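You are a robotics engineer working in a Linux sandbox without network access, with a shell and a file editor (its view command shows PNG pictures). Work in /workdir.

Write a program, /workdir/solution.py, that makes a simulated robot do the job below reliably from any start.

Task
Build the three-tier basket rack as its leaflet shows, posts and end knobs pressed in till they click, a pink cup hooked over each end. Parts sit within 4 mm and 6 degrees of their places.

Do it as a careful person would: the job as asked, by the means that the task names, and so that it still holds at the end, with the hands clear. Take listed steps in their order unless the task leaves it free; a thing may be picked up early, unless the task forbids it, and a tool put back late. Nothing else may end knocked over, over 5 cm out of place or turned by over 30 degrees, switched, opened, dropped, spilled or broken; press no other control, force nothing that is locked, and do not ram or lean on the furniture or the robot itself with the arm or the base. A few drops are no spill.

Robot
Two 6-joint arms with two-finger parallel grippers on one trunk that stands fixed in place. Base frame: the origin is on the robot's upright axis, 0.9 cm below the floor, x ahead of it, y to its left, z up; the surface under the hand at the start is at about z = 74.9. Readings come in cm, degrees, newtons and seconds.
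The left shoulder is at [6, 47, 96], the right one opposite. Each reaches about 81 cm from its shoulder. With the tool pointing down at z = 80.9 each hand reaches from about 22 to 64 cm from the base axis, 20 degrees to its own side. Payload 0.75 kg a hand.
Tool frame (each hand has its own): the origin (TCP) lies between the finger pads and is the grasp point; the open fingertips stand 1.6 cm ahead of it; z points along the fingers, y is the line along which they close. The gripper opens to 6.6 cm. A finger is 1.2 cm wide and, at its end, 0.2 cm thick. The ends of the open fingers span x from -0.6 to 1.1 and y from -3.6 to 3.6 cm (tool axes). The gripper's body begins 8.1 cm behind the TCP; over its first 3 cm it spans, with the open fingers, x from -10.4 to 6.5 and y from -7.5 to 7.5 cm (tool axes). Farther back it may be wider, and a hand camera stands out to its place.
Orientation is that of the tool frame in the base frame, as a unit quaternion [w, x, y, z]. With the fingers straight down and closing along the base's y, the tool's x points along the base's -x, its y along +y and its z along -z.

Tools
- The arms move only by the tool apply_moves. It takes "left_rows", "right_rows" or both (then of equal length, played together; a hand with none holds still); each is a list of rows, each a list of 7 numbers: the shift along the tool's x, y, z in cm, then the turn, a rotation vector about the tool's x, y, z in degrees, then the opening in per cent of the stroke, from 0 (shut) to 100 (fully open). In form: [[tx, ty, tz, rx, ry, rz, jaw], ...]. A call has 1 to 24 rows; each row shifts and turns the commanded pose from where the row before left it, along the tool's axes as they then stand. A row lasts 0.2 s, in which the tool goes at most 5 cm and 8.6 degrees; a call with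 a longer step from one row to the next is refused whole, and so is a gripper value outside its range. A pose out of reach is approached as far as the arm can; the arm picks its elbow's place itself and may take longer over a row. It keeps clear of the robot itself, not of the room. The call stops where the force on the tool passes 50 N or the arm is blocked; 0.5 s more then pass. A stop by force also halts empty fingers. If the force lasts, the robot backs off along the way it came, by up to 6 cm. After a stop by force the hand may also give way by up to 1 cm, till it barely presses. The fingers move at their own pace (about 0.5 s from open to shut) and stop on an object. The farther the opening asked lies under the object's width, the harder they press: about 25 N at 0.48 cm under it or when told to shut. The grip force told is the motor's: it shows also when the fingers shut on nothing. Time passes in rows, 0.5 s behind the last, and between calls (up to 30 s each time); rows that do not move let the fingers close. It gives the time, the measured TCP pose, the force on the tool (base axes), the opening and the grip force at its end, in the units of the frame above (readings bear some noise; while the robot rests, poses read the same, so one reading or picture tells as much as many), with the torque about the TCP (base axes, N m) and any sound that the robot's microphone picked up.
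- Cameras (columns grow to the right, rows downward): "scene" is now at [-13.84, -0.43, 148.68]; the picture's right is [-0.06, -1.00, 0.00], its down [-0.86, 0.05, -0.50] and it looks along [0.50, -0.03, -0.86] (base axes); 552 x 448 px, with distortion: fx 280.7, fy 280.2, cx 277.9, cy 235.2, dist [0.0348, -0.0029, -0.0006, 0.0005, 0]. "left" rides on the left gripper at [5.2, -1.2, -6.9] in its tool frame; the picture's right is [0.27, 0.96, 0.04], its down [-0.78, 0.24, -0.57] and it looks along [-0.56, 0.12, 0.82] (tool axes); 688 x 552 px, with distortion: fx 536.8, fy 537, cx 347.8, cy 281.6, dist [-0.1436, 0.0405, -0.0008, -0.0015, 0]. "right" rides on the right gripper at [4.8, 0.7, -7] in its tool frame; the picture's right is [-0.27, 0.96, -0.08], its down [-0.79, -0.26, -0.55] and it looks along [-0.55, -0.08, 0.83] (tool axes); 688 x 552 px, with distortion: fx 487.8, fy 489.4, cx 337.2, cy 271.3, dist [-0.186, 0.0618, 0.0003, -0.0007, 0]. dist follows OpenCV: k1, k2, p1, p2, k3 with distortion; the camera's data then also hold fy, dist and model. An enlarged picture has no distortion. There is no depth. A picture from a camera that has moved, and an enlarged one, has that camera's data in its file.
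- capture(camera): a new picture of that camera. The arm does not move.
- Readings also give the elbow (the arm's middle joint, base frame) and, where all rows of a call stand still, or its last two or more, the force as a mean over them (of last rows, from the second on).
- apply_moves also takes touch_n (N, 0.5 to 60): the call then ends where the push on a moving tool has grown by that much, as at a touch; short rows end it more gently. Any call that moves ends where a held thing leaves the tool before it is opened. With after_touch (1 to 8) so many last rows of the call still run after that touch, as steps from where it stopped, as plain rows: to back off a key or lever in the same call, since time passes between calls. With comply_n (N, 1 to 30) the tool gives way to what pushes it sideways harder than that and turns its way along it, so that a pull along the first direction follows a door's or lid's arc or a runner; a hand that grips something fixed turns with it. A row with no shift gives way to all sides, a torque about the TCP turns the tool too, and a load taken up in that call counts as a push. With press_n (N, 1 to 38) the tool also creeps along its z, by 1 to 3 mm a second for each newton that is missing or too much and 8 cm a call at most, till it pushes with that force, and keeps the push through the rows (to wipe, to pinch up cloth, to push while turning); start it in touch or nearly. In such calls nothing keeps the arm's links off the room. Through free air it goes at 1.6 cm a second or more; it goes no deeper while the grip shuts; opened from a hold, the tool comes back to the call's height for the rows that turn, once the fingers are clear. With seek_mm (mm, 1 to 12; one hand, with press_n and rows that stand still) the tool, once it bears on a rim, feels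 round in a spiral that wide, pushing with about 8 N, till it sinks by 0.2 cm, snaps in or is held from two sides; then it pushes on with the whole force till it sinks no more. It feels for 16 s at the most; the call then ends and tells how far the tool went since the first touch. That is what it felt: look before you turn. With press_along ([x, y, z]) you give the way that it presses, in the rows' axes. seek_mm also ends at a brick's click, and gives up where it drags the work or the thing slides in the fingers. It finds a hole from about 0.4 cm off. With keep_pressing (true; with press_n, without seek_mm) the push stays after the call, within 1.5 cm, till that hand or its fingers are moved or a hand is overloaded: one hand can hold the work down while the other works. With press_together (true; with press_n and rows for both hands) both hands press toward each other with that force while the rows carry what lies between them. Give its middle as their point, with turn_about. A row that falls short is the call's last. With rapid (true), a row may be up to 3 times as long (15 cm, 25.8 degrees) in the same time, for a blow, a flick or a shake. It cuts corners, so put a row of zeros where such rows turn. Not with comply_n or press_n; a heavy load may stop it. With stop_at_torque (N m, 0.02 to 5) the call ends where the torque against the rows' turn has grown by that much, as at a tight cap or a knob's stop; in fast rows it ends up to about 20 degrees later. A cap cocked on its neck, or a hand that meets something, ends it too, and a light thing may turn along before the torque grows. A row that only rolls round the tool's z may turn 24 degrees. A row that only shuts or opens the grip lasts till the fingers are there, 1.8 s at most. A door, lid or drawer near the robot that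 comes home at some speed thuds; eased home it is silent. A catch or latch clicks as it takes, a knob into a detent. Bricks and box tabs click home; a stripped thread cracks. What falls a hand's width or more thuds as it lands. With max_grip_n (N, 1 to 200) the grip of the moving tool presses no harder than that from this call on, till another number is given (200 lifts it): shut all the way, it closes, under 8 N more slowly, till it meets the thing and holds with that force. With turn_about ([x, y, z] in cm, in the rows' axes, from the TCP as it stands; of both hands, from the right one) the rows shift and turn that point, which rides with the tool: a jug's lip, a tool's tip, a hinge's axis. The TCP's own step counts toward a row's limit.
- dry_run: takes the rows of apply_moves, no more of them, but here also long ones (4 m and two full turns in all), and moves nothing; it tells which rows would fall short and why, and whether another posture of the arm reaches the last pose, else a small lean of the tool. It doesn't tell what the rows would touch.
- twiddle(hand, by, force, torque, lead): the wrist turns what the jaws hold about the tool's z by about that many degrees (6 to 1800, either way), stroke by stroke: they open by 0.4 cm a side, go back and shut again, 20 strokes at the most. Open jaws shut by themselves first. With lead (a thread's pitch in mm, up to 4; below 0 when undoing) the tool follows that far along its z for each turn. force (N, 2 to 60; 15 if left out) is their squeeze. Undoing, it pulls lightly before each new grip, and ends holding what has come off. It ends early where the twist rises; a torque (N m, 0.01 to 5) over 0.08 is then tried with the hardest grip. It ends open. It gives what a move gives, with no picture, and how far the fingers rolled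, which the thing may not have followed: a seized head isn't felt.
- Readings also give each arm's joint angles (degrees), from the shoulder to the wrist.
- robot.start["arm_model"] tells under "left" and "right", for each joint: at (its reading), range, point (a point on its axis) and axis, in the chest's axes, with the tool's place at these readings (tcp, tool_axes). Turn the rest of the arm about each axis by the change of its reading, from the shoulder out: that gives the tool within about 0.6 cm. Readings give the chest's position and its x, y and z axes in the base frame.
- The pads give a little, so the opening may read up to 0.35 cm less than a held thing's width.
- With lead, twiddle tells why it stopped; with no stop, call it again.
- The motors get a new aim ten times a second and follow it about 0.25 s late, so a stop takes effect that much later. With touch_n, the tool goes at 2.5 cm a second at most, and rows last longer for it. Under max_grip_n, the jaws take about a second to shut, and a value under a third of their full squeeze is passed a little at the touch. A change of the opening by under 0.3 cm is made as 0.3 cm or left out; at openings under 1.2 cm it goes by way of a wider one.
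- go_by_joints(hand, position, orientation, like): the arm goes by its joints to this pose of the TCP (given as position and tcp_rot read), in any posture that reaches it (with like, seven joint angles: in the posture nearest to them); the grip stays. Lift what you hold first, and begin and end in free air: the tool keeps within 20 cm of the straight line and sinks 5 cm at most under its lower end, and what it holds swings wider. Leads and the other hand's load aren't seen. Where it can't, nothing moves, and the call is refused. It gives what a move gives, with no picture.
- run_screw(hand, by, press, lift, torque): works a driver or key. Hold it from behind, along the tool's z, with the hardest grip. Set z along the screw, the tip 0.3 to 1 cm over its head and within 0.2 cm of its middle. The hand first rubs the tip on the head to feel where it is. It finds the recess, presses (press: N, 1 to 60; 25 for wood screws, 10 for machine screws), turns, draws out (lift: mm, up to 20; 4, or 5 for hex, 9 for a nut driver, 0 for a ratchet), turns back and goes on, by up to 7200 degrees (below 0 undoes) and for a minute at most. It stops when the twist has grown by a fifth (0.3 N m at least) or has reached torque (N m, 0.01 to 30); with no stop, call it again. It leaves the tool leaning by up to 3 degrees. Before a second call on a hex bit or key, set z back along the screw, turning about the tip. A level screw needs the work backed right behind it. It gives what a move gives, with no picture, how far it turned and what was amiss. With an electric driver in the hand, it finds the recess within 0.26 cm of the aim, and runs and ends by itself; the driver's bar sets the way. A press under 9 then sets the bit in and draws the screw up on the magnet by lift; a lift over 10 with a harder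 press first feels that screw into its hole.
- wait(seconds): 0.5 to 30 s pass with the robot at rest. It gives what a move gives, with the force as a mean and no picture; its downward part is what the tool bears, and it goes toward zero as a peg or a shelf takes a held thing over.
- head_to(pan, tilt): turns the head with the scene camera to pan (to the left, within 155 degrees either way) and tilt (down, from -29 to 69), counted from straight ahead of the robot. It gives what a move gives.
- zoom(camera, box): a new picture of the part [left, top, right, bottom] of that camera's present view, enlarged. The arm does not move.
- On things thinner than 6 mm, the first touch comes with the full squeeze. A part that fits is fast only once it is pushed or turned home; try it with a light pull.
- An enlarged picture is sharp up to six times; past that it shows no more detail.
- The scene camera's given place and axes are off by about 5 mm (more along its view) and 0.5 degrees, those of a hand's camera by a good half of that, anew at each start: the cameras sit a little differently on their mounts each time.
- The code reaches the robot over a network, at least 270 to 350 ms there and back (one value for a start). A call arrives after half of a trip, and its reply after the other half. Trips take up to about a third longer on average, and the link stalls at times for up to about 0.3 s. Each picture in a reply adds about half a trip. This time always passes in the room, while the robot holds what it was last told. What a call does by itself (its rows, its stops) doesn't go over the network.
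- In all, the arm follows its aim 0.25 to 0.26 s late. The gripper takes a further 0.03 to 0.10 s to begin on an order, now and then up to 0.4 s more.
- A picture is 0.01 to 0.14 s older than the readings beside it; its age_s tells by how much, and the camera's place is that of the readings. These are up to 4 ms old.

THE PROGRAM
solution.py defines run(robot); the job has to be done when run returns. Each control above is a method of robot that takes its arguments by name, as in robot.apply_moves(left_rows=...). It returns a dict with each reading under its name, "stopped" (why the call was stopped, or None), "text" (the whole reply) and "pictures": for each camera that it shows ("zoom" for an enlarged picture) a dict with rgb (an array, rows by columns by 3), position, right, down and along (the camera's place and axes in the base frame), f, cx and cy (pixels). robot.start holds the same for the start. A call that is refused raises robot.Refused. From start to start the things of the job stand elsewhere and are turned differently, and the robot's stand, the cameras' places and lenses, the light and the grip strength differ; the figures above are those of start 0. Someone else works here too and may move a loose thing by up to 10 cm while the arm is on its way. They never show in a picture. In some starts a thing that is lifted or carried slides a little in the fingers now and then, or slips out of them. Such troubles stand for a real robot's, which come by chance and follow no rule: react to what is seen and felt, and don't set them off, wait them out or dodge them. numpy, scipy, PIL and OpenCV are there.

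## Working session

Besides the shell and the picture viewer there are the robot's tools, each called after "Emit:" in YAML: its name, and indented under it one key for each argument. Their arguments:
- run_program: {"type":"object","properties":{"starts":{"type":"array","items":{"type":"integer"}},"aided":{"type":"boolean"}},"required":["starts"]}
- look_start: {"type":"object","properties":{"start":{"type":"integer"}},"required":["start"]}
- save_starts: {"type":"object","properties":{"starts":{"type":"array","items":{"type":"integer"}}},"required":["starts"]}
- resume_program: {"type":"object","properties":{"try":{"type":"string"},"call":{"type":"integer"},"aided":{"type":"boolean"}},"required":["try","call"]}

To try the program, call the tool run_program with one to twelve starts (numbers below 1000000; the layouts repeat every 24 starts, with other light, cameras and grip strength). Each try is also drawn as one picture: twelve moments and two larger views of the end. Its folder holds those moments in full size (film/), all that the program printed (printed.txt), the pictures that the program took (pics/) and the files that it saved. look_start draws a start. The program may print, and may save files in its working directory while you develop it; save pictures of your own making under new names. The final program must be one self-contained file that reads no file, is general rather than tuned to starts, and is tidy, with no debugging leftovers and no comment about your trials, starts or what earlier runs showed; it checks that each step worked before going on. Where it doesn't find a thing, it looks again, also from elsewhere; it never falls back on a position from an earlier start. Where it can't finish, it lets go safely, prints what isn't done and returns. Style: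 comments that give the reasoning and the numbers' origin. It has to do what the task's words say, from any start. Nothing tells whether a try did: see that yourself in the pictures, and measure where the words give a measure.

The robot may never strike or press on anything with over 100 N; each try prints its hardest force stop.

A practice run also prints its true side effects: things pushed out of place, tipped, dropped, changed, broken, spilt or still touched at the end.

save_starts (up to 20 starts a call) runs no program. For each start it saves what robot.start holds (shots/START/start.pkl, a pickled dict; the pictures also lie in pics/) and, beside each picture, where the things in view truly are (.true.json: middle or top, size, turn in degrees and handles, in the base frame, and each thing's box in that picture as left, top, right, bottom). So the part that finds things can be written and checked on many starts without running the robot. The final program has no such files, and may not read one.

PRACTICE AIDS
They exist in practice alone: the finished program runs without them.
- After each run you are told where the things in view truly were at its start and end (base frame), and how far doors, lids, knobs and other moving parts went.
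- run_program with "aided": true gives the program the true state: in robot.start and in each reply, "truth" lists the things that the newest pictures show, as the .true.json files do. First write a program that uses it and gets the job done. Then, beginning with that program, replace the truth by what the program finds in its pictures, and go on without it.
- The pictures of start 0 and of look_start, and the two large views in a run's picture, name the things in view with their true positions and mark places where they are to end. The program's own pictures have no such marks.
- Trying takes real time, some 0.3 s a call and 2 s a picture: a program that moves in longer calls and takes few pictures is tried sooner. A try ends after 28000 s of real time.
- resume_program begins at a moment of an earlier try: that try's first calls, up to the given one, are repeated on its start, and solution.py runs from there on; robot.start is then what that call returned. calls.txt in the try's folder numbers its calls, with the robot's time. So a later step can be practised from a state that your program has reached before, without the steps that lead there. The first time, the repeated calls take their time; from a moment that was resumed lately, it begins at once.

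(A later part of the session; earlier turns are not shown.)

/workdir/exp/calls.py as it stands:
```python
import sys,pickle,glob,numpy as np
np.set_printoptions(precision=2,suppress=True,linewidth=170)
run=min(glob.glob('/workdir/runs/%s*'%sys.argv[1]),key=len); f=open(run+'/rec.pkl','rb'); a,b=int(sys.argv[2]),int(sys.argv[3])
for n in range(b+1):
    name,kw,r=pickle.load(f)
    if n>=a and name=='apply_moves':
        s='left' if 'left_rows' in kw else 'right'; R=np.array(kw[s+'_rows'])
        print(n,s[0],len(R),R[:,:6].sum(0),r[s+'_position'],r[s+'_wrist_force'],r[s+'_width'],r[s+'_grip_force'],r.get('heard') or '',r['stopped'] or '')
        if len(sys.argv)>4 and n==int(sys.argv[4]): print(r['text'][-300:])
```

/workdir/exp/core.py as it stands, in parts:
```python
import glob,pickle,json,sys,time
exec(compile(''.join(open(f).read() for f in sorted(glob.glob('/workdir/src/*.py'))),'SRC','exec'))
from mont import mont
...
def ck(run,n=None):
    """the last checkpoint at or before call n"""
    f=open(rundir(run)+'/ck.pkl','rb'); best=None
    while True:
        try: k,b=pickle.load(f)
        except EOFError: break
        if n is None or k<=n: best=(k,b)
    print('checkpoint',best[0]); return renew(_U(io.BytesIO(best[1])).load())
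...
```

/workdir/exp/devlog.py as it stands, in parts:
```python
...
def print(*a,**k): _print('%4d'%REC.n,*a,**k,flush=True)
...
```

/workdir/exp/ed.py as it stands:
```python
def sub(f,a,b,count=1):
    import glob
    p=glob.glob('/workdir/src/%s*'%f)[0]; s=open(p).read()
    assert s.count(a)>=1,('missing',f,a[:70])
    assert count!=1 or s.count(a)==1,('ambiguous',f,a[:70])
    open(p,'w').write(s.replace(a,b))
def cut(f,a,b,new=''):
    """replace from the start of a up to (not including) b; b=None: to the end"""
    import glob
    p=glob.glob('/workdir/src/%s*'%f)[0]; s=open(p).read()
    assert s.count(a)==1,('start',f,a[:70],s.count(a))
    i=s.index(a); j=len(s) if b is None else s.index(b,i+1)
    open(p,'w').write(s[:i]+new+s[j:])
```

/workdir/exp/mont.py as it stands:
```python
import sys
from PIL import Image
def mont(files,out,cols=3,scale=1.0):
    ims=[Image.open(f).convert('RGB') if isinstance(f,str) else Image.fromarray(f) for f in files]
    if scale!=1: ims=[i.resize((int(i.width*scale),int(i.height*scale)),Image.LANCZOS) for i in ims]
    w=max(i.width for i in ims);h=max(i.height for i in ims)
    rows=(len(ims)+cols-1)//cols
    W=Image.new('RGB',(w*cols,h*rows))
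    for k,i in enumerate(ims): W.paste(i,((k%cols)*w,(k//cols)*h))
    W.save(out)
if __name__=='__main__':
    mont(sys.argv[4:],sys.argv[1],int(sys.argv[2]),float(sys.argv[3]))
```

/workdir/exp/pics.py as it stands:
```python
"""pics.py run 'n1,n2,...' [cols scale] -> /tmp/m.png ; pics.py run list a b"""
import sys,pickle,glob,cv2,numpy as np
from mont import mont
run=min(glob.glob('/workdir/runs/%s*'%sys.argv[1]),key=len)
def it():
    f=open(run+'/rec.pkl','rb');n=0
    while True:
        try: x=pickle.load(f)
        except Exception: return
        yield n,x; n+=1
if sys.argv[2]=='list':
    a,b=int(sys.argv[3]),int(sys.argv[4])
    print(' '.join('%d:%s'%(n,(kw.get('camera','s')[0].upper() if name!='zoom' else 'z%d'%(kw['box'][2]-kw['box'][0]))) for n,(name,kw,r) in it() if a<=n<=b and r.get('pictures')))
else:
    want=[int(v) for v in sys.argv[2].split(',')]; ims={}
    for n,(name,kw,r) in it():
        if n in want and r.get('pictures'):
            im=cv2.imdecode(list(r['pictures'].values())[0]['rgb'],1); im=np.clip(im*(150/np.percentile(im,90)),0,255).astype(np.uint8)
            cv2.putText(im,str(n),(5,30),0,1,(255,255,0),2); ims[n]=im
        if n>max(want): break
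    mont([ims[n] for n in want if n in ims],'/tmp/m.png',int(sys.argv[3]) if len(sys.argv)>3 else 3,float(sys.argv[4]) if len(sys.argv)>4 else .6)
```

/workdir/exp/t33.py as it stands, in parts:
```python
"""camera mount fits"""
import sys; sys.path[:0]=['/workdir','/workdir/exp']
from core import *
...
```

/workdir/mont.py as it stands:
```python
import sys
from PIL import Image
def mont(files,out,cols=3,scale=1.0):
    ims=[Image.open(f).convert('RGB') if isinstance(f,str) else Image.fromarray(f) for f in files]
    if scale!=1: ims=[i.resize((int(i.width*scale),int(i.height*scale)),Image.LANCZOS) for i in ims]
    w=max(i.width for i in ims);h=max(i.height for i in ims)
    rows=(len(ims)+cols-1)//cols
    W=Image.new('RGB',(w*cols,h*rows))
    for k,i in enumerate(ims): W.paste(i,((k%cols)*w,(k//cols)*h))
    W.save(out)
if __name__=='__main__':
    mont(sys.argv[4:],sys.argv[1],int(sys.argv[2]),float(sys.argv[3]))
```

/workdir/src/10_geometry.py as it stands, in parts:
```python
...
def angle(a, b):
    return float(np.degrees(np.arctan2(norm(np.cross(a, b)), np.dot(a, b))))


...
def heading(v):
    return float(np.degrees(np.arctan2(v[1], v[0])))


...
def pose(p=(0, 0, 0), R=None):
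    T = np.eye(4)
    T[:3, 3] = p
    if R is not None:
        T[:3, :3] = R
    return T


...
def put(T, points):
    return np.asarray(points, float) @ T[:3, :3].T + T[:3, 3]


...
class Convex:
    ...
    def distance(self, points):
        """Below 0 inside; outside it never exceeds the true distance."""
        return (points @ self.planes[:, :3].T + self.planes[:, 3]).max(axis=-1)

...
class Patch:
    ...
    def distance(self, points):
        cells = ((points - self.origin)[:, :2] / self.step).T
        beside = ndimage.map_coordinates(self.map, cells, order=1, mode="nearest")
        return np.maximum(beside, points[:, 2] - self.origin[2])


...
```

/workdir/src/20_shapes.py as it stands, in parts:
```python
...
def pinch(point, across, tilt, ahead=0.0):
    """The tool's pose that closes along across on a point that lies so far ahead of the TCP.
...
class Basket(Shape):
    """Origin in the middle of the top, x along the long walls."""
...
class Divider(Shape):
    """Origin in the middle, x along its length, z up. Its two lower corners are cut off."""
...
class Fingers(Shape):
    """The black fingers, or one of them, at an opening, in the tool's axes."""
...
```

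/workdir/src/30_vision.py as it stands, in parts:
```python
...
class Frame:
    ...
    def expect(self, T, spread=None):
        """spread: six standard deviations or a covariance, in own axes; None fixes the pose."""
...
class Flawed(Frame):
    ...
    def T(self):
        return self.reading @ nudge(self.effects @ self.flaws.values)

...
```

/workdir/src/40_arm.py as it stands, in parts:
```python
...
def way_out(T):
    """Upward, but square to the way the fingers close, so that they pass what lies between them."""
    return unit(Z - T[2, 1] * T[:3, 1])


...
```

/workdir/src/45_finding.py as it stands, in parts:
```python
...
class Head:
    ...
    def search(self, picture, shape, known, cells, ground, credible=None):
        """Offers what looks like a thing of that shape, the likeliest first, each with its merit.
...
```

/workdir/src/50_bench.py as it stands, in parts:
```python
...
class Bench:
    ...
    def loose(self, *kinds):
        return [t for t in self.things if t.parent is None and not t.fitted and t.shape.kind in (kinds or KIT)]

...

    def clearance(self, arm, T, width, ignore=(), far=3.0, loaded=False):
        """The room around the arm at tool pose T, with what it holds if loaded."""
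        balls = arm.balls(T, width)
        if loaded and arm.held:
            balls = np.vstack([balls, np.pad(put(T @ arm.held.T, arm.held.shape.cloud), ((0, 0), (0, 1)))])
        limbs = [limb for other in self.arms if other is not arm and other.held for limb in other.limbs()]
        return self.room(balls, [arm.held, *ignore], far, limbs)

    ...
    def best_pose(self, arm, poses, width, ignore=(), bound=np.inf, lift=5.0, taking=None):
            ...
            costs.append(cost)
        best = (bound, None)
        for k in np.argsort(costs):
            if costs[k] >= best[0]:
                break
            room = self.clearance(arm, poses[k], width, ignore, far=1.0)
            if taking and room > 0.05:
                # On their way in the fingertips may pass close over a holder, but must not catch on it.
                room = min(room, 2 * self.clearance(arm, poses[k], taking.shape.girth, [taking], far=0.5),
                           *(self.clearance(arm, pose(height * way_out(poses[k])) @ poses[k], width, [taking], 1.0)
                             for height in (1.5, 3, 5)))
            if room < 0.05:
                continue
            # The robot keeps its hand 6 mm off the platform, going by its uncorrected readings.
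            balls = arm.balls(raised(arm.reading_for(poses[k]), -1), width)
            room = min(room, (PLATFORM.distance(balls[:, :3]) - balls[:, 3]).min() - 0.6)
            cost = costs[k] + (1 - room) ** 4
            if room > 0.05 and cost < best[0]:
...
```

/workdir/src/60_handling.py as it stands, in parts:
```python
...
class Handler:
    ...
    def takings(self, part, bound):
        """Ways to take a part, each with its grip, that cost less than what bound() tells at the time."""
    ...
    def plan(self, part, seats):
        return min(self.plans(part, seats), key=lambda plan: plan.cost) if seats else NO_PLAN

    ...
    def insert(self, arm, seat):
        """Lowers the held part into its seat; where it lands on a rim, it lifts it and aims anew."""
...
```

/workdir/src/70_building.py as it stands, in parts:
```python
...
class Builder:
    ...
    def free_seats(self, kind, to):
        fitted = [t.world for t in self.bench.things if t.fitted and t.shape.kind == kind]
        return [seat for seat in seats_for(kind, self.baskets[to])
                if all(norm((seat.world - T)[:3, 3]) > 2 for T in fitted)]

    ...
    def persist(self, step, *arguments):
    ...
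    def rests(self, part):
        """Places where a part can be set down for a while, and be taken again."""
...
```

View /tmp/m.png

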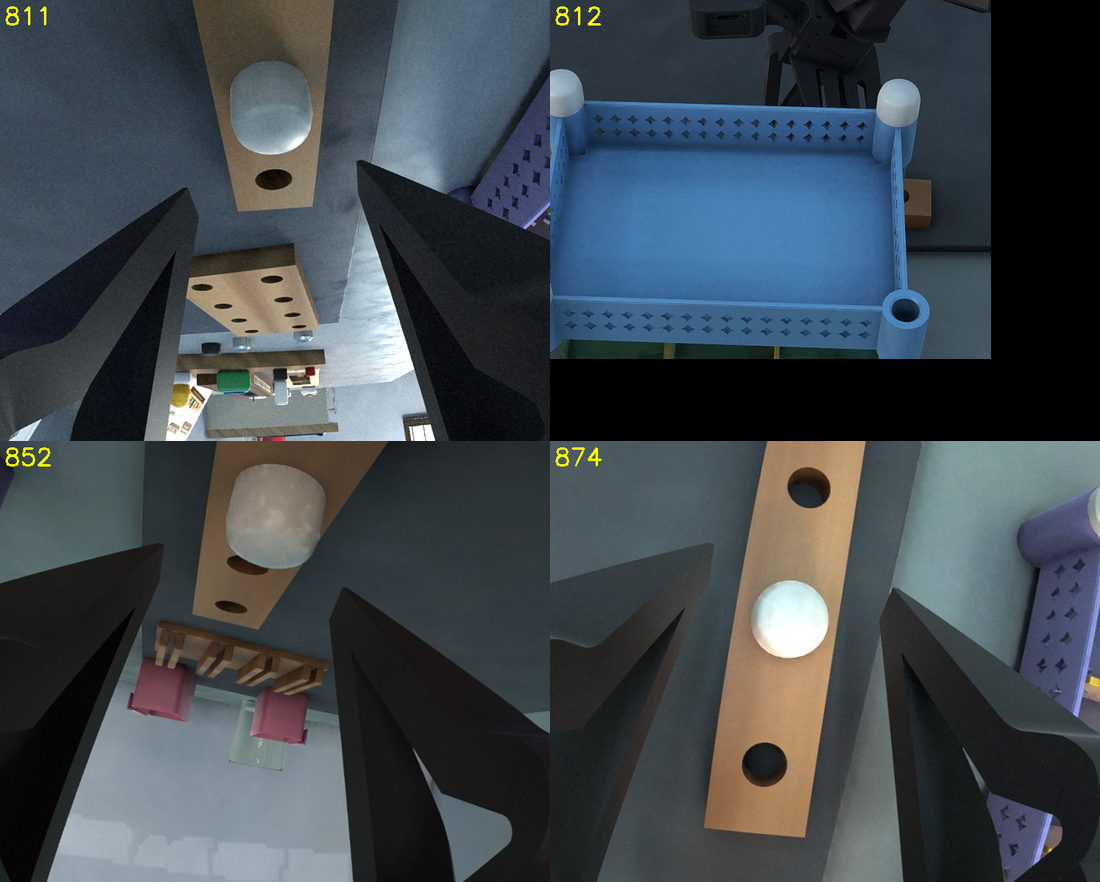

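```bash
cd /workdir && cat > /tmp/a.py <<'E'
import sys; sys.path[:0]=['/workdir','/workdir/exp']
exec(open('/workdir/exp/core.py').read())
b=ck('026_start47',808); B=b.bench
print(B.table,B.scale,[h.origin for h in B.holders])
k=B.loose('knob')[0]; print(k.T[:3,3],k.sunk, B.holders[0].distance(np.array([k.T[:3,3]+d for d in ([0,0,-.5],[1.4,0,-.5],[-1.4,0,-.5])])))
f=Fingers(k.shape.girth)
for z,ahead in ((.95,.9),(.85,1.15),(1.15,1.05)):
    print(z,ahead,[(t,round(put(pinch([0,0,z],Y,t,ahead),f.points)[:,2].min(),2)) for t in range(-48,49,8)])
E
python3 /tmp/a.py; grep -n "def loosen" -A14 src/45_finding.py; grep -n "sunk" src/*.py | cut -c1-150
```

```text
checkpoint 808
73.81103144387085 0.9441076292803269 [array([ 30.  , -50.  ,  76.32])]
[46.64 -1.67 76.45] True [9.53 9.61 9.53]
0.95 0.9 [(-48, -0.04), (-40, -0.04), (-32, -0.01), (-24, 0.03), (-16, 0.08), (-8, 0.16), (0, 0.25), (8, 0.22), (16, 0.2), (24, 0.2), (32, 0.21), (40, 0.23), (48, 0.27)]
0.85 1.15 [(-48, 0.03), (-40, 0.06), (-32, 0.1), (-24, 0.15), (-16, 0.22), (-8, 0.31), (0, 0.4), (8, 0.37), (16, 0.34), (24, 0.33), (32, 0.32), (40, 0.33), (48, 0.34)]
1.15 1.05 [(-48, 0.26), (-40, 0.28), (-32, 0.31), (-24, 0.36), (-16, 0.43), (-8, 0.51), (0, 0.6), (8, 0.57), (16, 0.54), (24, 0.53), (32, 0.54), (40, 0.55), (48, 0.57)]
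43:def loosen(thing, slack):
44-    """Lets fits shift a resting thing by about slack, and lift or tip it as far as such a thing may be."""
45-    lean = 1.0 if thing.sunk else 30 / thing.shape.radius
46-    R = np.kron(np.eye(2), thing.world[:3, :3])
47-    spread = np.array([slack, slack, 0.15 if thing.sunk else 0.5, lean, lean, 60 * slack / thing.shape.radius])
48-    thing.expect(thing.T, R.T @ np.diag(spread ** 2) @ R)
49-
50-
51-def silhouette(picture, things):
52-    mask = np.zeros(picture.size[::-1], np.uint8)
53-    for thing in things:
54-        for piece in thing.pieces:
55-            cv2.fillConvexPoly(mask, cv2.convexHull(picture.pixels(piece.points).round().astype(np.int32)), 1)
56-    return mask > 0
57-
src/30_vision.py:82:        self.sunk = False  # it stands in its wooden holder, which hides its foot
src/30_vision.py:203:        if self.thing.sunk:
src/45_finding.py:45:    lean = 1.0 if thing.sunk else 30 / thing.shape.radius
src/45_finding.py:47:    spread = np.array([slack, slack, 0.15 if thing.sunk else 0.5, lean, lean, 60 * slack / thing.shape.radius])
src/45_finding.py:65:    return 0.55 if thing.shape.tint is not None else 0.68 if thing.sunk else 0.78
src/45_finding.py:75:    for shift in (0, shape.length - other.length)[:2 - thing.sunk]:
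src/45_finding.py:77:        rival.sunk = thing.sunk
src/45_finding.py:189:        if isinstance(shape, Pegged) and thing.sunk:
src/45_finding.py:219:                trials[thing] = self.merit(sight, stains[thing.sunk]) if new else 0.0
src/45_finding.py:231:        for sunk, poses in stances(shape):
src/45_finding.py:233:            probe.thing.sunk = sunk
src/45_finding.py:237:                things = guesses(probe, poses, unexplained()[sunk], cells, ground, credible)
src/45_finding.py:239:                    thing.sunk = sunk
src/50_bench.py:248:        outlines = [put(t.world, t.shape.points) for t in self.things if t.shape.tint is not None or t.sunk]
src/50_bench.py:316:                if worth < sure or cut_off or not thing.sunk and (thing.shape.tint is None or thing.T[2, 2] < 0.9):
src/50_bench.py:370:        turns = [thing.T[:3, :3]] + [thing.T[:3, :3] @ turn(180 * X)] * (isinstance(shape, Pegged) and not thing.sunk)
src/50_bench.py:371:        if shape.kind == "knob" and not thing.sunk:
src/60_handling.py:179:        part.origin = Seat(part.T, entry=1.5 * part.sunk)
src/60_handling.py:181:        part.parent, part.sunk, arm.held = arm.tool, False, part
src/60_handling.py:198:        mates = [t for t in bench.loose() if t.sunk and part.sunk and type(t.shape) is type(part.shape)
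src/70_building.py:112:        part.sunk = seat.entry > 0
src/70_building.py:206:        if part.sunk or any(arm.held for arm in bench.arms):
src/70_building.py:253:        return base is not None and not part.sunk and (abs(put(inv(base.T), part.middle)[:2]) < (11, 8)).all()
```

```bash
cd /workdir && grep -h "Setback" runs/02[0156]*/log.txt | sed -E 's/^ *[0-9]+ //' | sort | uniq -c | sort -rn | cut -c1-140; grep -c "missed the knob" runs/*/log.txt | grep -v ":0"; echo; grep "Setback" runs/02[56]*/log.txt | grep -v "start32\|start50" | cut -c1-140
```

```text
     13 Setback: there is no clear way for the left arm
      8 Setback: the rack is not seen
      8 Setback: the long post did not click
      7 Setback: the fingers missed the knob
      6 Setback: there is no clear way for the right arm
      4 Setback: the fingers do not get round the knob
      4 Setback: no grip brings the blue to its place
      3 Setback: the knob is not where it was thought to be
      3 Setback: the fingers missed the blue
      3 Setback: the blue is not where it was thought to be
      2 Setback: the purple is not where it was thought to be
      2 Setback: the fingers do not get round the short post
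      1 Setback: there is no room to take the knob as it lies
      1 Setback: the short post did not click
      1 Setback: the right arm was stopped: stopped in row 5 (right hand): the held thing left the tool; the commanded pose is now the measu
      1 Setback: the purple does not go into its seat
      1 Setback: the purple basket does not stand flat on its site
      1 Setback: the long post is not where it was
      1 Setback: the left arm was stopped: stopped in row 3 (left hand): the force on the tool passed its limit at 61 N (the readings are fr
      1 Setback: the knob is not where it was
      1 Setback: the knob is not seen where it was set down
      1 Setback: the knob is not seen in the fingers
      1 Setback: the knob did not click
      1 Setback: the fingers missed the divider
      1 Setback: the fingers do not get round the purple
      1 Setback: the divider is not where it was thought to be
      1 Setback: the divider is not seen in the fingers
      1 Setback: the divider does not sit in its place
      1 Setback: the cup is not where it was
      1 Setback: no short post is to be seen
      1 Setback: no blue is to be seen
runs/016_start4/log.txt:1
runs/026_start47/log.txt:3
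runs/026_start50/log.txt:5

runs/025_start30/log.txt: 466 Setback: the right arm was stopped: stopped in row 5 (right hand): the held thing left the tool; the commanded
runs/025_start33/log.txt: 184 Setback: the fingers do not get round the purple
runs/025_start33/log.txt: 506 Setback: the divider is not seen in the fingers
runs/025_start39/log.txt: 796 Setback: the knob is not where it was thought to be
runs/025_start43/log.txt: 786 Setback: the knob is not where it was thought to be
runs/026_start47/log.txt: 715 Setback: the knob is not where it was thought to be
runs/026_start47/log.txt: 818 Setback: the fingers missed the knob
runs/026_start47/log.txt: 838 Setback: the fingers missed the knob
runs/026_start47/log.txt: 859 Setback: the fingers missed the knob
runs/026_start58/log.txt: 211 Setback: the purple is not where it was thought to be
runs/026_start64/log.txt: 213 Setback: the fingers do not get round the short post
```

```bash
cd /workdir && W=170 exp/lg 026_start47 70 135; W=170 exp/lg 026_start47 668 684;  W=170 exp/lg 026_start47 708 742
```

```text
 75 studied [46.42 8.03 76.14] 95 57 0.98 0 [1.0, 1.0, 1.0]
 75 site [29.46 2. 78.35] brink [18.11 0. 83.5] gap 3.4999999999999964
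 75 TAKE knob t=163.3 left cost 3.54 open 4.4 tilt 1 [46.42 8.03 76.14] -> [33.53 33.66 75.11] [-43. 54. 58. 1. 67. -101.]
 79 seen [0.02 -0. -0.03] [0.69 -0.34 3.41] [(0.98, 103), (1.0, 91)]
 84 at pick [-0.07 -0.11 0.11] [-0.03 0.17 -0.05] [5.9 -5.2 1.2]
 85 shut 2.18 2.36
 86 lifted [-0.25 0.25 1.48] [-0.77 -0.07 -0.02] [-2.1 1.6 -8.2]
 90 held [0.17 -0.09 -0.57 -0.14 -1.53 0.75] [(0.99, 86), (0.38, 42)]
 92 aligned 1 [0.11 0.6] 0.09 [1.5 0.8 5.8]
 93 down [0.15 0.29] -0.04 0.4 0
 94 down [0.06 -0.04] -0.06 4.4 0
 95 down [0.08 -0.04] -0.37 13.6 0
 101 seated False [-0.06 0.09 0.19 2.66 0.48 1.1] [(0.82, 94), (0.82, 103)]
 101 TAKE knob t=232.9 left cost 0.49 open 4.4 tilt 24 [47.13 3.06 76.64] -> [28.23 33.51 75.15] [-52. 50. 69. 22. 45. 127.]
 106 seen [-0.1 -0.02 0.1] [0.1 -0.05 -2.1] [(1.0, 84), (1.0, 25)]
 106 rival long post 0.89 0.89
 106 rival long post 0.85 0.85
 106 rival long post 0.0 0.0
 111 at pick [0.03 0. 0.09] [-0.03 0.18 0.05] [-4.8 7.4 4.4]
 112 shut 2.11 2.36
 113 lifted [-0.17 0.16 1.6] [0.51 -0.67 0.42] [-2.5 2. -6.6]
 118 held [-0.05 -0. -0.04 1.06 2.57 -0.1] [(0.92, 54), (0.4, 58)]
 118 held [-0.1 0.07 0. 5.17 5.81 0.34] [(0.83, 62), (0.56, 63)]
 118 held [-0.27 -0.11 1.39 -4.29 14.87 -2.43] [(0.93, 60), (0.53, 52)]
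 121 aligned 2 [0.09 0.34] 0.27 [-11.2 4.4 5.2]
 122 down [0.1 0.04] -0.05 0.6 0
 123 down [0.1 -0.] -0.36 7.4 0
 128 seated False [-0.89 -0.04 0.84 -20.26 -12.7 -0.82] [(0.26, 83), (0.69, 75)]
 133 studied [30.21 33.6 75.13] 96 3 0.96 0 [0.96, 0.97, 0.99]
 133 TAKE purple t=324.8 right cost 1.15 open 2.3 tilt 30 [59.69 -5.12 77.09] -> [29.46 2. 78.35] [33. 59. 50. -16. 44. 31.]
 671 rack [0.02 0.02 0.07] [(0.61, 102)]
 671 rack [-0.01 0.02 -0.15] [(0.96, 23), (0.56, 102), (0.98, 47), (1.0, 35), (0.72, 44), (0.91, 48)]
 671 seated True [-0.04 0. 0.01 -0.05 -0.01 0.22] [(0.94, 88), (0.96, 325)]
 671 TAKE knob t=1299.2 left cost 1.20 open 4.4 tilt 32 [30.18 33.67 75.13] -> [23.17 11.41 97.06] [-20. 34. 112. -12. 65. -15.]
 675 seen [0.25 0.08 -0.07] [-0.19 -0.24 6.92] [(0.9, 111), (1.0, 98)]
 681 at pick [-0.03 0.03 -0.] [0.15 -0. -0.32] [-10.9 2.7 5.3]
 682 shut 2.17 2.36
 683 lifted [0.09 -0.02 1.78] [-0.17 0.12 -0.21] [10.9 -4.5 -9.8]
 708 press [-0.01 0.14 0.08] -0.56 [-4.5 9.8 9.1] 8
 709 press [0.02 0.08 -0.01] -0.96 [-0.7 4.2 16.3] 9
 711 TAKE knob t=1395.9 left cost 1.30 open 4.4 tilt 26 [33.76 33.37 74.96] -> [36.29 10.85 97.11] [-32. 35. 107. 8. 64. 7.]
 715 seen [0.69 0.51 0.16] [-1.2 3.74 -6.82] [(0.09, 106), (0.19, 75)]
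 715 lost knob [33.76 33.37 74.96]
 715 Setback: the knob is not where it was thought to be
 719 rack [0.11 0.03 -0.14] [(0.94, 379)]
 725 ? knob 1.0 [31.23 38.64 75.43] 157
 730 studied [31.46 38.85 75.05] 95 -126 0.98 0 [1.0, 1.0, 1.0]
 730 TAKE knob t=1454.5 left cost 1.31 open 3.7 tilt 31 [31.46 38.85 75.05] -> [36.29 10.94 97.1] [-43. 23. 138. 51. 40. 38.]
 734 seen [0.05 -0.01 -0.08] [-5.42 0.86 -2.66] [(0.71, 98), (0.53, 19)]
 739 at pick [-0.09 0.09 0.02] [0.09 0.08 0.19] [-1.6 0.4 6.3]
 740 shut 2.17 2.36
 741 lifted [-0.04 0.03 1.89] [0.48 0.06 0.11] [7.7 -3.5 -10.6]
```

```bash
cd /workdir && cat > /tmp/a.py <<'E'
import glob,re
for f in sorted(glob.glob('/workdir/runs/02[0156]*/log.txt')):
    L=open(f).read().split('\n'); out=[]
    for i,l in enumerate(L):
        m=re.search(r'TAKE (knob|short post|long post) .*tilt (\d+) \[(.*?)\] -> \[(.*?)\]',l)
        if m:
            to=[float(x) for x in m.group(4).split()]
            if to[2]<77:
                j=i+1
                while j<len(L) and 'TAKE' not in L[j]: j+=1
                st=[x for x in L[i:j] if 'studied' in x]
                dn=[x for x in L[i:j] if ' down ' in x]
                out.append((m.group(1)[0],int(l.split()[0]),round(to[0]),round(to[1]),'FELL' if st and int(re.search(r'\] (\d+)',st[0]).group(1))>20 else ''))
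    if out: print(f.split('/')[3],out)
E
python3 /tmp/a.py
```

```text
020_start14 [('k', 73, 27, 34, ''), ('k', 99, 26, 39, ''), ('k', 124, 34, -29, ''), ('k', 151, 28, -29, '')]
020_start15 [('k', 81, 27, 34, ''), ('k', 110, 32, 34, '')]
020_start16 [('k', 92, 24, 33, ''), ('k', 120, 30, -30, ''), ('k', 148, 30, 34, ''), ('k', 177, 35, -29, ''), ('s', 206, 30, 28, ''), ('s', 226, 30, 28, '')]
020_start17 [('k', 74, 24, 33, ''), ('k', 99, 33, -29, '')]
020_start21 [('k', 68, 34, -29, '')]
020_start22 [('k', 76, 26, 34, ''), ('k', 103, 33, -29, ''), ('k', 131, 28, -30, ''), ('k', 160, 31, 34, '')]
020_start23 [('k', 78, 33, 34, ''), ('k', 104, 28, 34, '')]
020_start26 [('k', 67, 29, 34, '')]
020_start28 [('k', 78, 29, 34, ''), ('k', 104, 34, 34, '')]
020_start31 [('k', 76, 28, 34, ''), ('k', 102, 33, -29, '')]
020_start35 [('k', 80, 31, 34, ''), ('k', 114, 33, -29, '')]
020_start44 [('k', 73, 31, 34, ''), ('k', 105, 26, 33, ''), ('k', 131, 32, -29, '')]
021_start14 [('k', 85, 29, 33, ''), ('k', 113, 32, -29, ''), ('k', 140, 27, -30, '')]
021_start17 [('k', 75, 25, 33, ''), ('k', 101, 32, -29, '')]
021_start24 [('k', 79, 30, 34, ''), ('k', 105, 33, -29, ''), ('k', 137, 25, 33, ''), ('k', 165, 28, -30, 'FELL'), ('k', 871, 33, -29, '')]
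021_start25 [('k', 78, 25, 34, ''), ('k', 105, 34, -29, ''), ('k', 136, 30, 34, '')]
021_start27 [('k', 94, 27, 34, ''), ('k', 121, 33, -30, ''), ('k', 147, 33, 33, '')]
021_start28 [('k', 87, 28, 34, ''), ('k', 116, 34, 34, '')]
021_start31 [('k', 75, 30, 34, ''), ('k', 100, 24, 33, ''), ('k', 129, 32, -29, '')]
021_start33 [('k', 96, 31, -30, ''), ('k', 124, 25, -29, ''), ('k', 147, 32, 33, '')]
021_start34 [('k', 82, 28, -29, ''), ('k', 110, 30, 34, ''), ('k', 137, 25, 33, ''), ('k', 166, 33, -35, '')]
021_start38 [('k', 76, 29, 33, ''), ('k', 104, 24, 33, ''), ('k', 135, 33, -29, '')]
021_start40 [('k', 86, 26, 34, ''), ('k', 112, 34, -29, ''), ('k', 140, 31, 34, ''), ('k', 169, 29, -30, ''), ('s', 199, 32, 28, ''), ('s', 216, 32, 28, '')]
021_start45 [('k', 81, 33, -29, '')]
025_start25 [('k', 82, 25, 33, ''), ('k', 108, 35, -29, ''), ('k', 135, 31, 34, '')]
025_start29 [('k', 117, 28, 33, ''), ('k', 144, 33, 34, '')]
025_start30 [('k', 86, 30, 34, ''), ('k', 110, 25, 33, ''), ('k', 136, 34, -29, '')]
025_start32 [('k', 90, 30, 34, ''), ('k', 116, 25, 33, ''), ('k', 141, 34, -29, '')]
025_start33 [('k', 84, 31, -30, ''), ('k', 113, 26, 34, ''), ('k', 147, 32, 33, '')]
025_start36 [('k', 82, 31, 33, ''), ('k', 108, 28, -30, ''), ('k', 135, 25, 33, ''), ('k', 165, 34, -29, '')]
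025_start37 [('k', 79, 26, 34, ''), ('k', 106, 31, -29, ''), ('s', 134, 31, 31, '')]
025_start39 [('k', 101, 33, 33, ''), ('k', 128, 27, 34, ''), ('k', 156, 33, -29, '')]
025_start42 [('k', 79, 30, 34, ''), ('k', 107, 28, -30, ''), ('k', 135, 25, 33, '')]
025_start43 [('k', 84, 34, 33, ''), ('k', 112, 31, -30, '')]
026_start41 [('k', 76, 25, 33, ''), ('k', 104, 32, -29, '')]
026_start46 [('k', 77, 32, 34, ''), ('k', 108, 33, -29, ''), ('k', 138, 27, 33, '')]
026_start47 [('k', 75, 34, 34, ''), ('k', 101, 28, 34, 'FELL')]
026_start49 [('k', 81, 31, 34, ''), ('k', 106, 34, -29, ''), ('k', 132, 25, 33, '')]
026_start50 [('k', 98, 28, -29, 'FELL'), ('k', 142, 29, 34, '')]
026_start51 [('k', 81, 33, 33, ''), ('k', 109, 33, -30, ''), ('k', 136, 27, 34, '')]
026_start52 [('k', 73, 28, 34, ''), ('k', 102, 34, 34, '')]
026_start55 [('k', 76, 30, 34, ''), ('k', 109, 24, 33, ''), ('k', 137, 32, -29, '')]
026_start56 [('k', 88, 31, 34, ''), ('k', 116, 25, 33, ''), ('k', 144, 34, -29, '')]
026_start58 [('k', 92, 25, 34, 'FELL'), ('k', 123, 30, 39, ''), ('k', 155, 33, -29, ''), ('k', 180, 27, -30, '')]
026_start59 [('k', 77, 26, 34, ''), ('k', 103, 32, -29, ''), ('s', 128, 31, 34, '')]
026_start64 [('k', 93, 26, 34, ''), ('k', 120, 29, -30, ''), ('k', 147, 32, 34, ''), ('k', 176, 34, -29, ''), ('s', 206, 32, 28, ''), ('s', 223, 32, 28, '')]
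```

```bash
cd /workdir && cat > /tmp/p.py <<'E'
import sys; sys.path.insert(0,'/workdir/exp')
from ed import *
sub('50','''                room = min(room, 2 * self.clearance(arm, poses[k], taking.shape.girth, [taking], far=0.5),
                           *(''','''                over = self.clearance(arm, poses[k], taking.shape.girth, [taking], far=0.5)
                if taking.sunk and isinstance(taking.shape, Pegged):
                    over = min(over, put(poses[k], arm.finger_cloud)[:, 2].min() - taking.T[2, 3])
                room = min(room, 2 * over,
                           *(''')
E
python3 /tmp/p.py; python3 exp/lint.py; python3 - <<'E'
import sys; sys.path[:0]=['/workdir','/workdir/exp']
exec(open('/workdir/exp/core.py').read())
f=Fingers(1.0)
for z,ahead in ((.95,.9),):
    print(z,ahead,[(t,round(put(pinch([0,0,z],Y,t,ahead),f.cloud)[:,2].min(),2)) for t in range(-48,49,8)])
E
W=170 exp/lg 026_start64 204 245 'rival|down'; W=170 exp/lg 021_start40 199 222 'rival|down'
```

```text
0.95 0.9 [(-48, -0.04), (-40, -0.04), (-32, -0.01), (-24, 0.03), (-16, 0.08), (-8, 0.16), (0, 0.25), (8, 0.22), (16, 0.2), (24, 0.2), (32, 0.21), (40, 0.23), (48, 0.27)]
 206 seated False [0.13 -0. 0.05 -0.39 -0.21 -0.41] [(1.0, 89), (1.0, 90)]
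 206 TAKE short post t=524.7 left cost 1.88 open 2.8 tilt 40 [45.47 13.74 75.31] -> [31.81 28.16 74.56] [-56. 50. 81. 47. 61. 90.]
 212 seen [0.07 -0.07 -0.04] [0.57 -0.13 1.12] [(0.94, 121), (1.0, 20)]
 213 at pick [0.37 -1.5 4.26] [-1.38 1.51 -1.04] [0. -12.7 26.4]
 213 Setback: the fingers do not get round the short post
 223 TAKE short post t=572.4 left cost 2.46 open 2.8 tilt 40 [45.54 13.67 75.26] -> [31.81 28.16 74.56] [-56. 49. 82. 48. 59. 89.]
 228 seen [-0. 0.02 0.04] [-0.1 0.16 -4.77] [(0.95, 121), (1.0, 9)]
 234 at pick [0.03 -0.09 0.26] [-0.21 0.18 -0.33] [-3.8 6.6 8.]
 235 shut 1.91 2.0
 236 lifted [-0.25 0.22 1.18] [0.51 -0.42 0.64] [9.7 -12.6 -10.2]
 241 held [0.03 -0.01 -0.02 0.04 -0.06 0.26] [(0.95, 74), (0.92, 64)]
 245 aligned 3 [0.15 0.29] 0.17 [-5.7 10.3 5.1]
 199 seated False [-0.02 0.07 0.19 -0.49 0.42 0.] [(1.0, 89), (0.99, 76)]
 199 TAKE short post t=470.4 left cost 2.19 open 2.8 tilt 40 [45.44 13.78 75.02] -> [31.74 28.16 74.38] [-57. 50. 81. 48. 61. 89.]
 205 seen [0.02 0.02 0.11] [-0.38 0.13 1.25] [(0.94, 121), (0.6, 43)]
 206 at pick [0.63 -1.68 4.36] [-1.1 1.99 -1.] [-2.5 -8.6 27.5]
 206 Setback: the fingers do not get round the short post
 216 TAKE short post t=513.2 left cost 2.33 open 2.8 tilt 40 [45.46 13.81 75.13] -> [31.74 28.16 74.38] [-56. 49. 82. 48. 60. 89.]
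 221 seen [0.01 -0.03 0.02] [0.45 -0.03 -0.61] [(0.94, 123), (0.63, 17)]
```

```bash
cd /workdir && python3 exp/calls.py 026_start64 206 234 | cut -c1-170; python3 exp/pics.py 026_start64 211,212,227,228 2 0.8
```

```text
207 r 11 [ 14.94 -16.37 -28.03  -2.84 -12.19  30.51] [28.82, -43.92, 111.83] [1.1, 0.8, -7.6] 4.48 0.1  
208 l 24 [-25.63  15.51  -4.75 -29.54  24.58 166.45] [44.53, 17.32, 111.95] [-12.2, 15.9, -9.4] 2.78 0.0  
209 l 13 [-15.43  14.98  21.96   0.03  -1.31   3.62] [44.42, 11.21, 82.29] [0.0, -1.1, 3.9] 2.78 0.0  
210 l 6 [-2.21 -0.57  3.45  0.08  0.24 -0.65] [44.01, 12.47, 79.31] [3.5, -12.9, 13.7] 2.69 0.1  
213 l 4 [-0.98 -0.12  1.71  0.72 -0.53  0.52] [44.21, 12.5, 79.2] [0.0, -12.7, 26.4] 2.62 0.0  
214 l 3 [0. 0. 0. 0. 0. 0.] [44.38, 12.61, 79.3] [2.2, -13.5, 25.1] 3.23 0.1  
215 l 7 [ 4.61  0.58 -6.92 -2.49  0.72 -0.57] [44.19, 11.82, 81.65] [0.6, 1.3, -7.8] 3.41 0.0  
216 l 24 [  39.7   -16.42  -16.63   33.88  -25.6  -161.72] [29.81, 42.53, 111.76] [10.6, -2.5, 6.3] 3.41 0.1  
217 l 2 [ 1.53  0.19 -0.58  1.73 -0.27 -6.06] [28.35, 43.06, 112.38] [11.9, -2.1, 5.5] 3.41 0.1  
224 l 24 [-25.89  15.55  -4.64 -30.21  23.67 166.13] [44.99, 17.15, 112.1] [-13.6, 17.2, -9.4] 2.81 0.0  
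225 l 13 [-16.03  14.2   22.14   0.06  -1.17   3.61] [44.14, 11.41, 82.33] [0.7, -3.2, 4.7] 2.81 0.0  
226 l 5 [-1.93 -0.42  3.57  0.06  0.32 -0.69] [44.02, 13.0, 78.42] [0.9, -3.9, 5.4] 2.81 0.1  
229 l 2 [-0.49  0.02  0.75  0.03 -0.2  -0.01] [44.08, 13.26, 77.54] [2.0, -3.7, 5.1] 2.81 0.0  
230 l 3 [-0.76 -0.05  0.96  0.13 -0.17 -0.09] [44.0, 13.58, 76.4] [0.4, -3.8, 4.7] 2.81 0.1  
231 l 2 [-0.5  -0.07  0.55  0.29  0.29  0.22] [43.89, 13.96, 75.71] [2.5, -3.7, 4.4] 2.81 0.0  
232 l 2 [-0.3   0.09  0.3  -0.41  0.11  0.24] [43.85, 13.96, 75.33] [2.2, -3.1, 5.5] 2.78 0.0  
233 l 2 [-0.11  0.    0.13  0.22 -0.26 -0.26] [43.85, 13.96, 75.32] [-2.4, 2.6, 7.0] 2.78 0.1  
234 l 2 [-0.14 -0.02  0.19  0.23 -0.22 -0.2 ] [43.83, 13.97, 75.31] [-3.8, 6.6, 8.0] 2.8 0.0  
```

View /tmp/m.png

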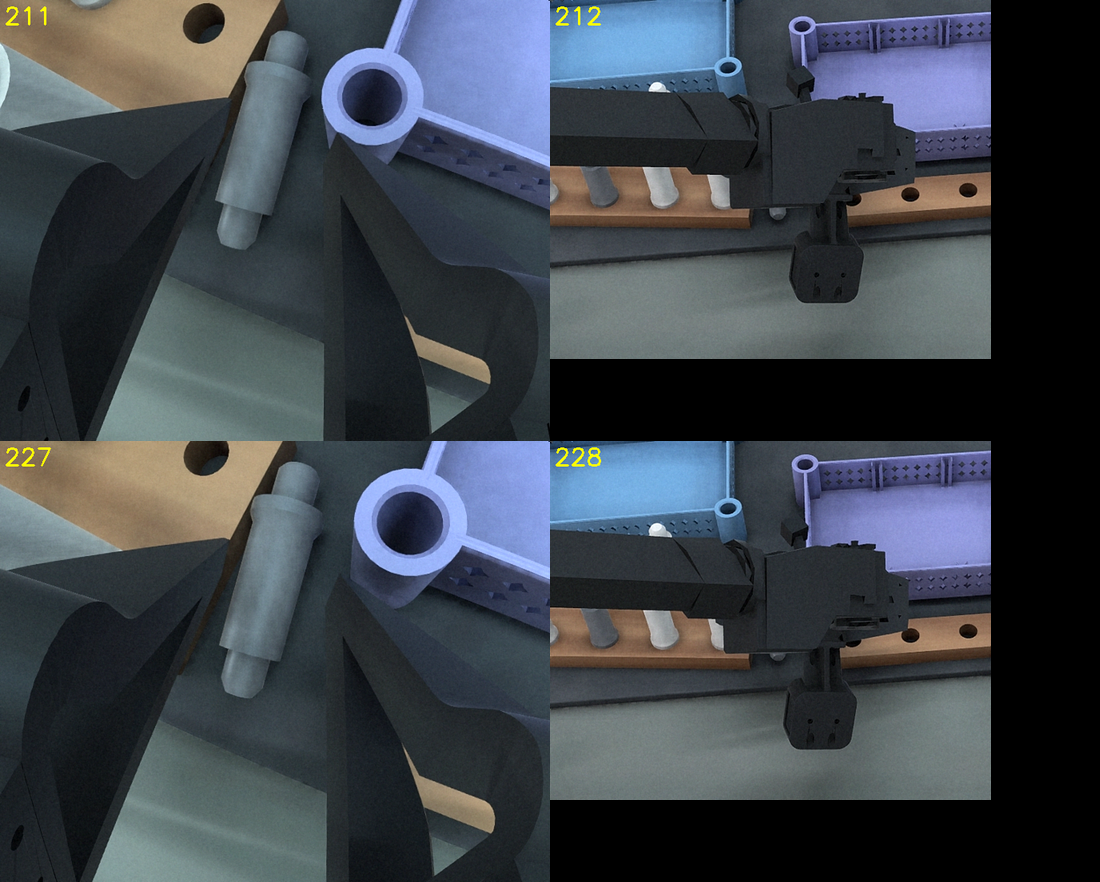

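```bash
cd /workdir && cat > /tmp/p.py <<'E'
import sys; sys.path.insert(0,'/workdir/exp')
from ed import *
sub('50','''                room = min(room, 2 * over,
                           *(self.clearance(arm, pose(height * way_out(poses[k])) @ poses[k], width, [taking], 1.0)
                             for height in (1.5, 3, 5)))
''','''                way_in = self.clearance(arm, poses[k], width, [taking], 1.0, heights=np.arange(0.75, 6.1, 0.75))
                room = min(room, 2 * over, way_in)
''')
sub('50','''far=3.0, loaded=False):
        """The room around the arm at tool pose T, with what it holds if loaded."""
        balls = arm.balls(T, width)
''','''far=3.0, loaded=False, heights=(0,)):
        """The room around the arm at tool pose T or so high over it, with what it holds if loaded."""
        balls = np.vstack(arm.balls(T, width) + np.multiply.outer(heights, [[*way_out(T), 0]]))
''')
E
python3 /tmp/p.py; python3 exp/lint.py; cat > /tmp/a.py <<'E'
import sys; sys.path[:0]=['/workdir','/workdir/exp']
exec(open('/workdir/exp/core.py').read())
for run in ('026_start64','021_start40'):
    b=ck(run,100); B=b.bench; H=b.handler
    for t in B.loose('knob'): B.things.remove(t)
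    for p in B.loose('short post','purple'):
        t0=time.time(); pl=H.plan(p,b.rests(p) if p.shape.kind!='purple' else [b.site]); print(p.middle,round(pl.cost,2),pl.arm and (pl.arm.side,round(angle(pl.pick[:3,2],-Z)),round(pl.opening,1)),round(time.time()-t0,1))
b=ck('026_start47',808); B=b.bench; H=b.handler
p=B.loose('knob')[0]; pl=H.plan(p,b.free_seats('knob','blue')); print(pl.cost,angle(pl.pick[:3,2],-Z),put(pl.pick,pl.arm.finger_cloud)[:,2].min()-p.T[2,3])
b=ck('026_start58',100); B=b.bench; H=b.handler
p=B.loose('purple')[0]; print(p.T[:3,3],heading(p.T[:3,0]),[ (t.shape.kind,t.T[:2,3]) for t in B.loose('green','blue')])
B.fences=B.fences[:1]+B.fences[3:]
for t in B.loose('green','blue'): B.things.remove(t)
for x in (61,64,66,68,70):
  for y in (-4,0,3):
    p.T[:2,3]=x,y; p.expect(p.T); t0=time.time(); pl=H.plan(p,[b.site]); t1=time.time()-t0; tk=[q for q,_ in H.takings(p,lambda:6.0)]
    print(x,y,round(pl.cost,2),pl.arm and (pl.arm.side,round(angle(pl.pick[:3,2],-Z)),round(angle(pl.slant[:3,2],Z))),round(t1,1),len(tk),round(time.time()-t0,1))
E
python3 /tmp/a.py
```

```text
checkpoint 93
[55.1   1.33 76.56] 0.45 ('left', 24, 2.3) 2.0
[48.68 27.97 78.16] 0.09 ('left', 0, 4.0) 20.0
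[43.43 28.06 78.16] 0.07 ('left', 0, 4.0) 25.8
[43.75 38.55 75.31] 1.76 ('left', 29, 3.3) 11.1
[45.47 13.74 75.31] 1.97 ('left', 40, 2.8) 3.7
checkpoint 86
[55.11  1.38 76.38] 0.44 ('left', 24, 2.3) 2.0
[43.4  28.14 77.99] 0.07 ('left', 0, 4.0) 24.0
[48.67 28.07 77.98] 0.09 ('left', 0, 4.0) 23.6
[43.82 38.65 75.15] 1.62 ('left', 28, 4.0) 9.1
[45.44 13.78 75.02] 6.0 None 3.1
checkpoint 808
0.4781780184539375 24.21182947620649 0.3598677767943883
checkpoint 92
[53.64 -0.14 80.22] 94.7050270664816 [('green', array([ 70.18, -26.04])), ('blue', array([59.35, 26.22]))]
61 -4 1.92 ('right', 36, 0) 2.9 319 14.7
61 0 2.86 ('left', 32, 12) 9.5 319 21.6
61 3 1.66 ('left', 30, 0) 2.8 325 15.2
64 -4 3.64 ('right', 38, 12) 6.3 172 12.6
64 0 3.67 ('left', 38, 24) 6.5 186 12.6
64 3 3.15 ('left', 38, 24) 6.4 211 13.2
66 -4 6.0 None 4.1 118 8.0
66 0 6.0 None 4.0 131 7.9
66 3 3.81 ('left', 38, 24) 4.6 155 9.2
68 -4 6.0 None 2.6 75 5.0
68 0 6.0 None 2.2 69 4.3
68 3 6.0 None 2.9 91 5.6
70 -4 6.0 None 1.1 27 2.1
70 0 6.0 None 1.0 31 2.1
70 3 6.0 None 1.6 43 3.1
```

```bash
cd /workdir && cat > /tmp/a.py <<'E'
import sys; sys.path[:0]=['/workdir','/workdir/exp']
exec(open('/workdir/exp/core.py').read())
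b=ck('026_start58',100); B=b.bench; H=b.handler
p=B.loose('purple')[0]
B.fences=B.fences[:1]+B.fences[3:]
for t in B.loose('green','blue'): B.things.remove(t)
b.laid_out=b.laid_out[:1]
for x in (66,68,70):
  for y in (-4,0,3):
    p.T[:2,3]=x,y; p.expect(p.T); t0=time.time(); pl=H.plan(p,b.rests(p)); t1=time.time()-t0
    print(x,y,round(pl.cost,2),pl.arm and (pl.arm.side,round(angle(pl.pick[:3,2],-Z)),round(angle(pl.slant[:3,2],Z)),pl.seat.T[:2,3]),round(t1,1))
E
python3 /tmp/a.py; cat exp/res.py | head -30; cat exp/e20.py | head -20
```

```text
checkpoint 92
66 -4 1.4 ('right', 42, 0, array([53.64, -0.14])) 0.8
66 0 1.68 ('right', 42, 0, array([53.64, -0.14])) 2.0
66 3 2.68 ('left', 42, 24, array([53.64, -0.14])) 4.9
68 -4 1.37 ('right', 42, 0, array([53.64, -0.14])) 0.7
68 0 2.45 ('right', 48, 0, array([53.64, -0.14])) 2.3
68 3 3.18 ('left', 47, 24, array([53.64, -0.14])) 3.0
70 -4 2.14 ('right', 48, 0, array([53.64, -0.14])) 1.1
70 0 3.98 ('right', 47, 24, array([53.64, -0.14])) 1.2
70 3 4.56 ('left', 42, 24, array([53.64, -0.14])) 1.6
"""res.py run [call] : list checkpoints / append the state at a checkpoint to solution.py"""
import sys,glob,pickle,base64,zlib
run=min(glob.glob('/workdir/runs/%s*'%sys.argv[1]),key=len); f=open(run+'/ck.pkl','rb'); cks={}
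while True:
    try: n,b=pickle.load(f); cks[n]=b
    except EOFError: break
if len(sys.argv)<3: print(list(cks))
else: open('/workdir/solution.py','a').write('\n_STATE=%r\n'%base64.b64encode(zlib.compress(cks[int(sys.argv[2])])))


def resumed(b):
    B,H=b.bench,b.handler
    old=B.loose
    for spot,yaw in (([30,-26],70),(b.site.T[:2,3],90)):
        part,plan=b.choose('divider',b.free_seats('divider','purple')); arm=plan.arm
        H.grasp(part,plan); H.lift(arm)
        poses=[pose([*spot,B.table+(4 if yaw==70 else 7.5)],turn(Z*(yaw+f))@turn(X*l))@inv(part.T) for f in (range(0,360,20) if yaw==70 else (0,180,90,270)) for l in (-30,30)]
        T=B.best_pose(arm,poses,2)[1]
        B.travel(arm,raised(T,6)); arm.steer(T); arm.play([],6,rest=3); B.lose(part); arm.held=None
        arm.steer(raised(T,8))
    B.loose=lambda *k:[t for t in old(*k) if k!=('divider',) or not t.sunk]
    global _ck
    _ck=lambda b:None
    b.recover()
    while b.free_seats('divider','purple'): b.persist(b.fit,'divider','purple')
```

```bash
cd /workdir; cat > exp/e21.py <<'E'


def resumed(b):
    Basket.slants=(24,-24); Divider.slants=(16,-16)
    b.make_room=lambda:None
    global _ck
    _ck=lambda b:None
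    b.persist(b.set_base)
    while b.free_seats('divider','purple'): b.persist(b.fit,'divider','purple')
E
./mk exp/e21.py; python3 exp/res.py 026_start41
```

```text
[76, 173, 210, 249, 285, 322, 362, 399, 428, 463, 500, 540, 578, 622, 662, 691, 728, 768, 810, 859, 889]
```

```bash
cd /workdir && python3 exp/res.py 026_start41 76
```

```text
(no output)
```

Emit:
resume_program:
  try: "026_start41"
  call: 76

```text
start 41: the program ran to its end; ended at 546 s after 201 calls; force stops 0; side effects: none; picture: runs/027_start41/film.png
truly, at the start (base frame, cm): purple rack basket middle [51.9, -3.1, 76.9], turned -90.0 degrees; green rack basket middle [69.0, -40.3, 76.5], turned -150.0 degrees; blue rack basket middle [60.4, 24.0, 76.5], turned 90.0 degrees; yellow divider middle [40.4, -24.3, 77.0], turned 93.0 degrees; yellow divider middle [43.8, -24.1, 77.0], turned 93.0 degrees; yellow divider middle [47.2, -23.9, 77.0], turned 93.0 degrees; yellow divider middle [50.6, -23.7, 77.0], turned 93.0 degrees; pink hanging cup middle [41.3, -36.1, 77.2], turned -178.0 degrees; pink hanging cup middle [48.5, -37.2, 77.2], turned 178.0 degrees; long white post middle [43.7, 13.6, 79.5], turned -141.0 degrees; short grey post middle [46.2, 24.3, 78.4], turned -13.0 degrees; white end knob middle [33.7, 5.8, 74.8], turned 177.0 degrees; long white post middle [42.6, 18.4, 79.5], turned -76.0 degrees; short grey post middle [41.4, 23.2, 78.4], turned -27.0 degrees; white end knob middle [40.1, -3.0, 76.4], turned 155.0 degrees; long white post middle [47.4, 19.5, 79.5], turned 113.0 degrees
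truly, at the end (base frame, cm): purple rack basket middle [27.0, 1.3, 76.0], turned -87.0 degrees; green rack basket middle [69.0, -40.3, 76.5], turned -150.0 degrees; blue rack basket middle [60.4, 24.0, 76.5], turned 90.0 degrees; yellow divider middle [27.1, -1.8, 76.6], turned 2.0 degrees; yellow divider middle [26.8, 4.3, 76.6], turned -177.0 degrees; pink hanging cup middle [41.3, -36.1, 77.2], turned -178.0 degrees; pink hanging cup middle [48.5, -37.2, 77.2], turned 178.0 degrees; long white post middle [43.7, 13.6, 79.5], turned -141.0 degrees; short grey post middle [46.2, 24.3, 78.4], turned -13.0 degrees; white end knob middle [35.1, 6.7, 74.9], turned -174.0 degrees; long white post middle [42.6, 18.4, 79.5], turned -76.0 degrees; short grey post middle [41.4, 23.2, 78.4], turned -27.0 degrees; long white post middle [47.4, 19.5, 79.5], turned 113.0 degrees; short grey post middle [40.3, 27.9, 78.4], turned -59.0 degrees; white end knob middle [39.9, -7.7, 76.4], turned 46.0 degrees; long white post middle [48.5, 14.7, 79.5], turned -173.0 degrees
 224)]
 200    seated True [ 0.03  0.03  0.01 -0.07 -0.05  0.14] [(1.0, 70)]
 200 resumed run done
 201 real 384 cpu 42
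```

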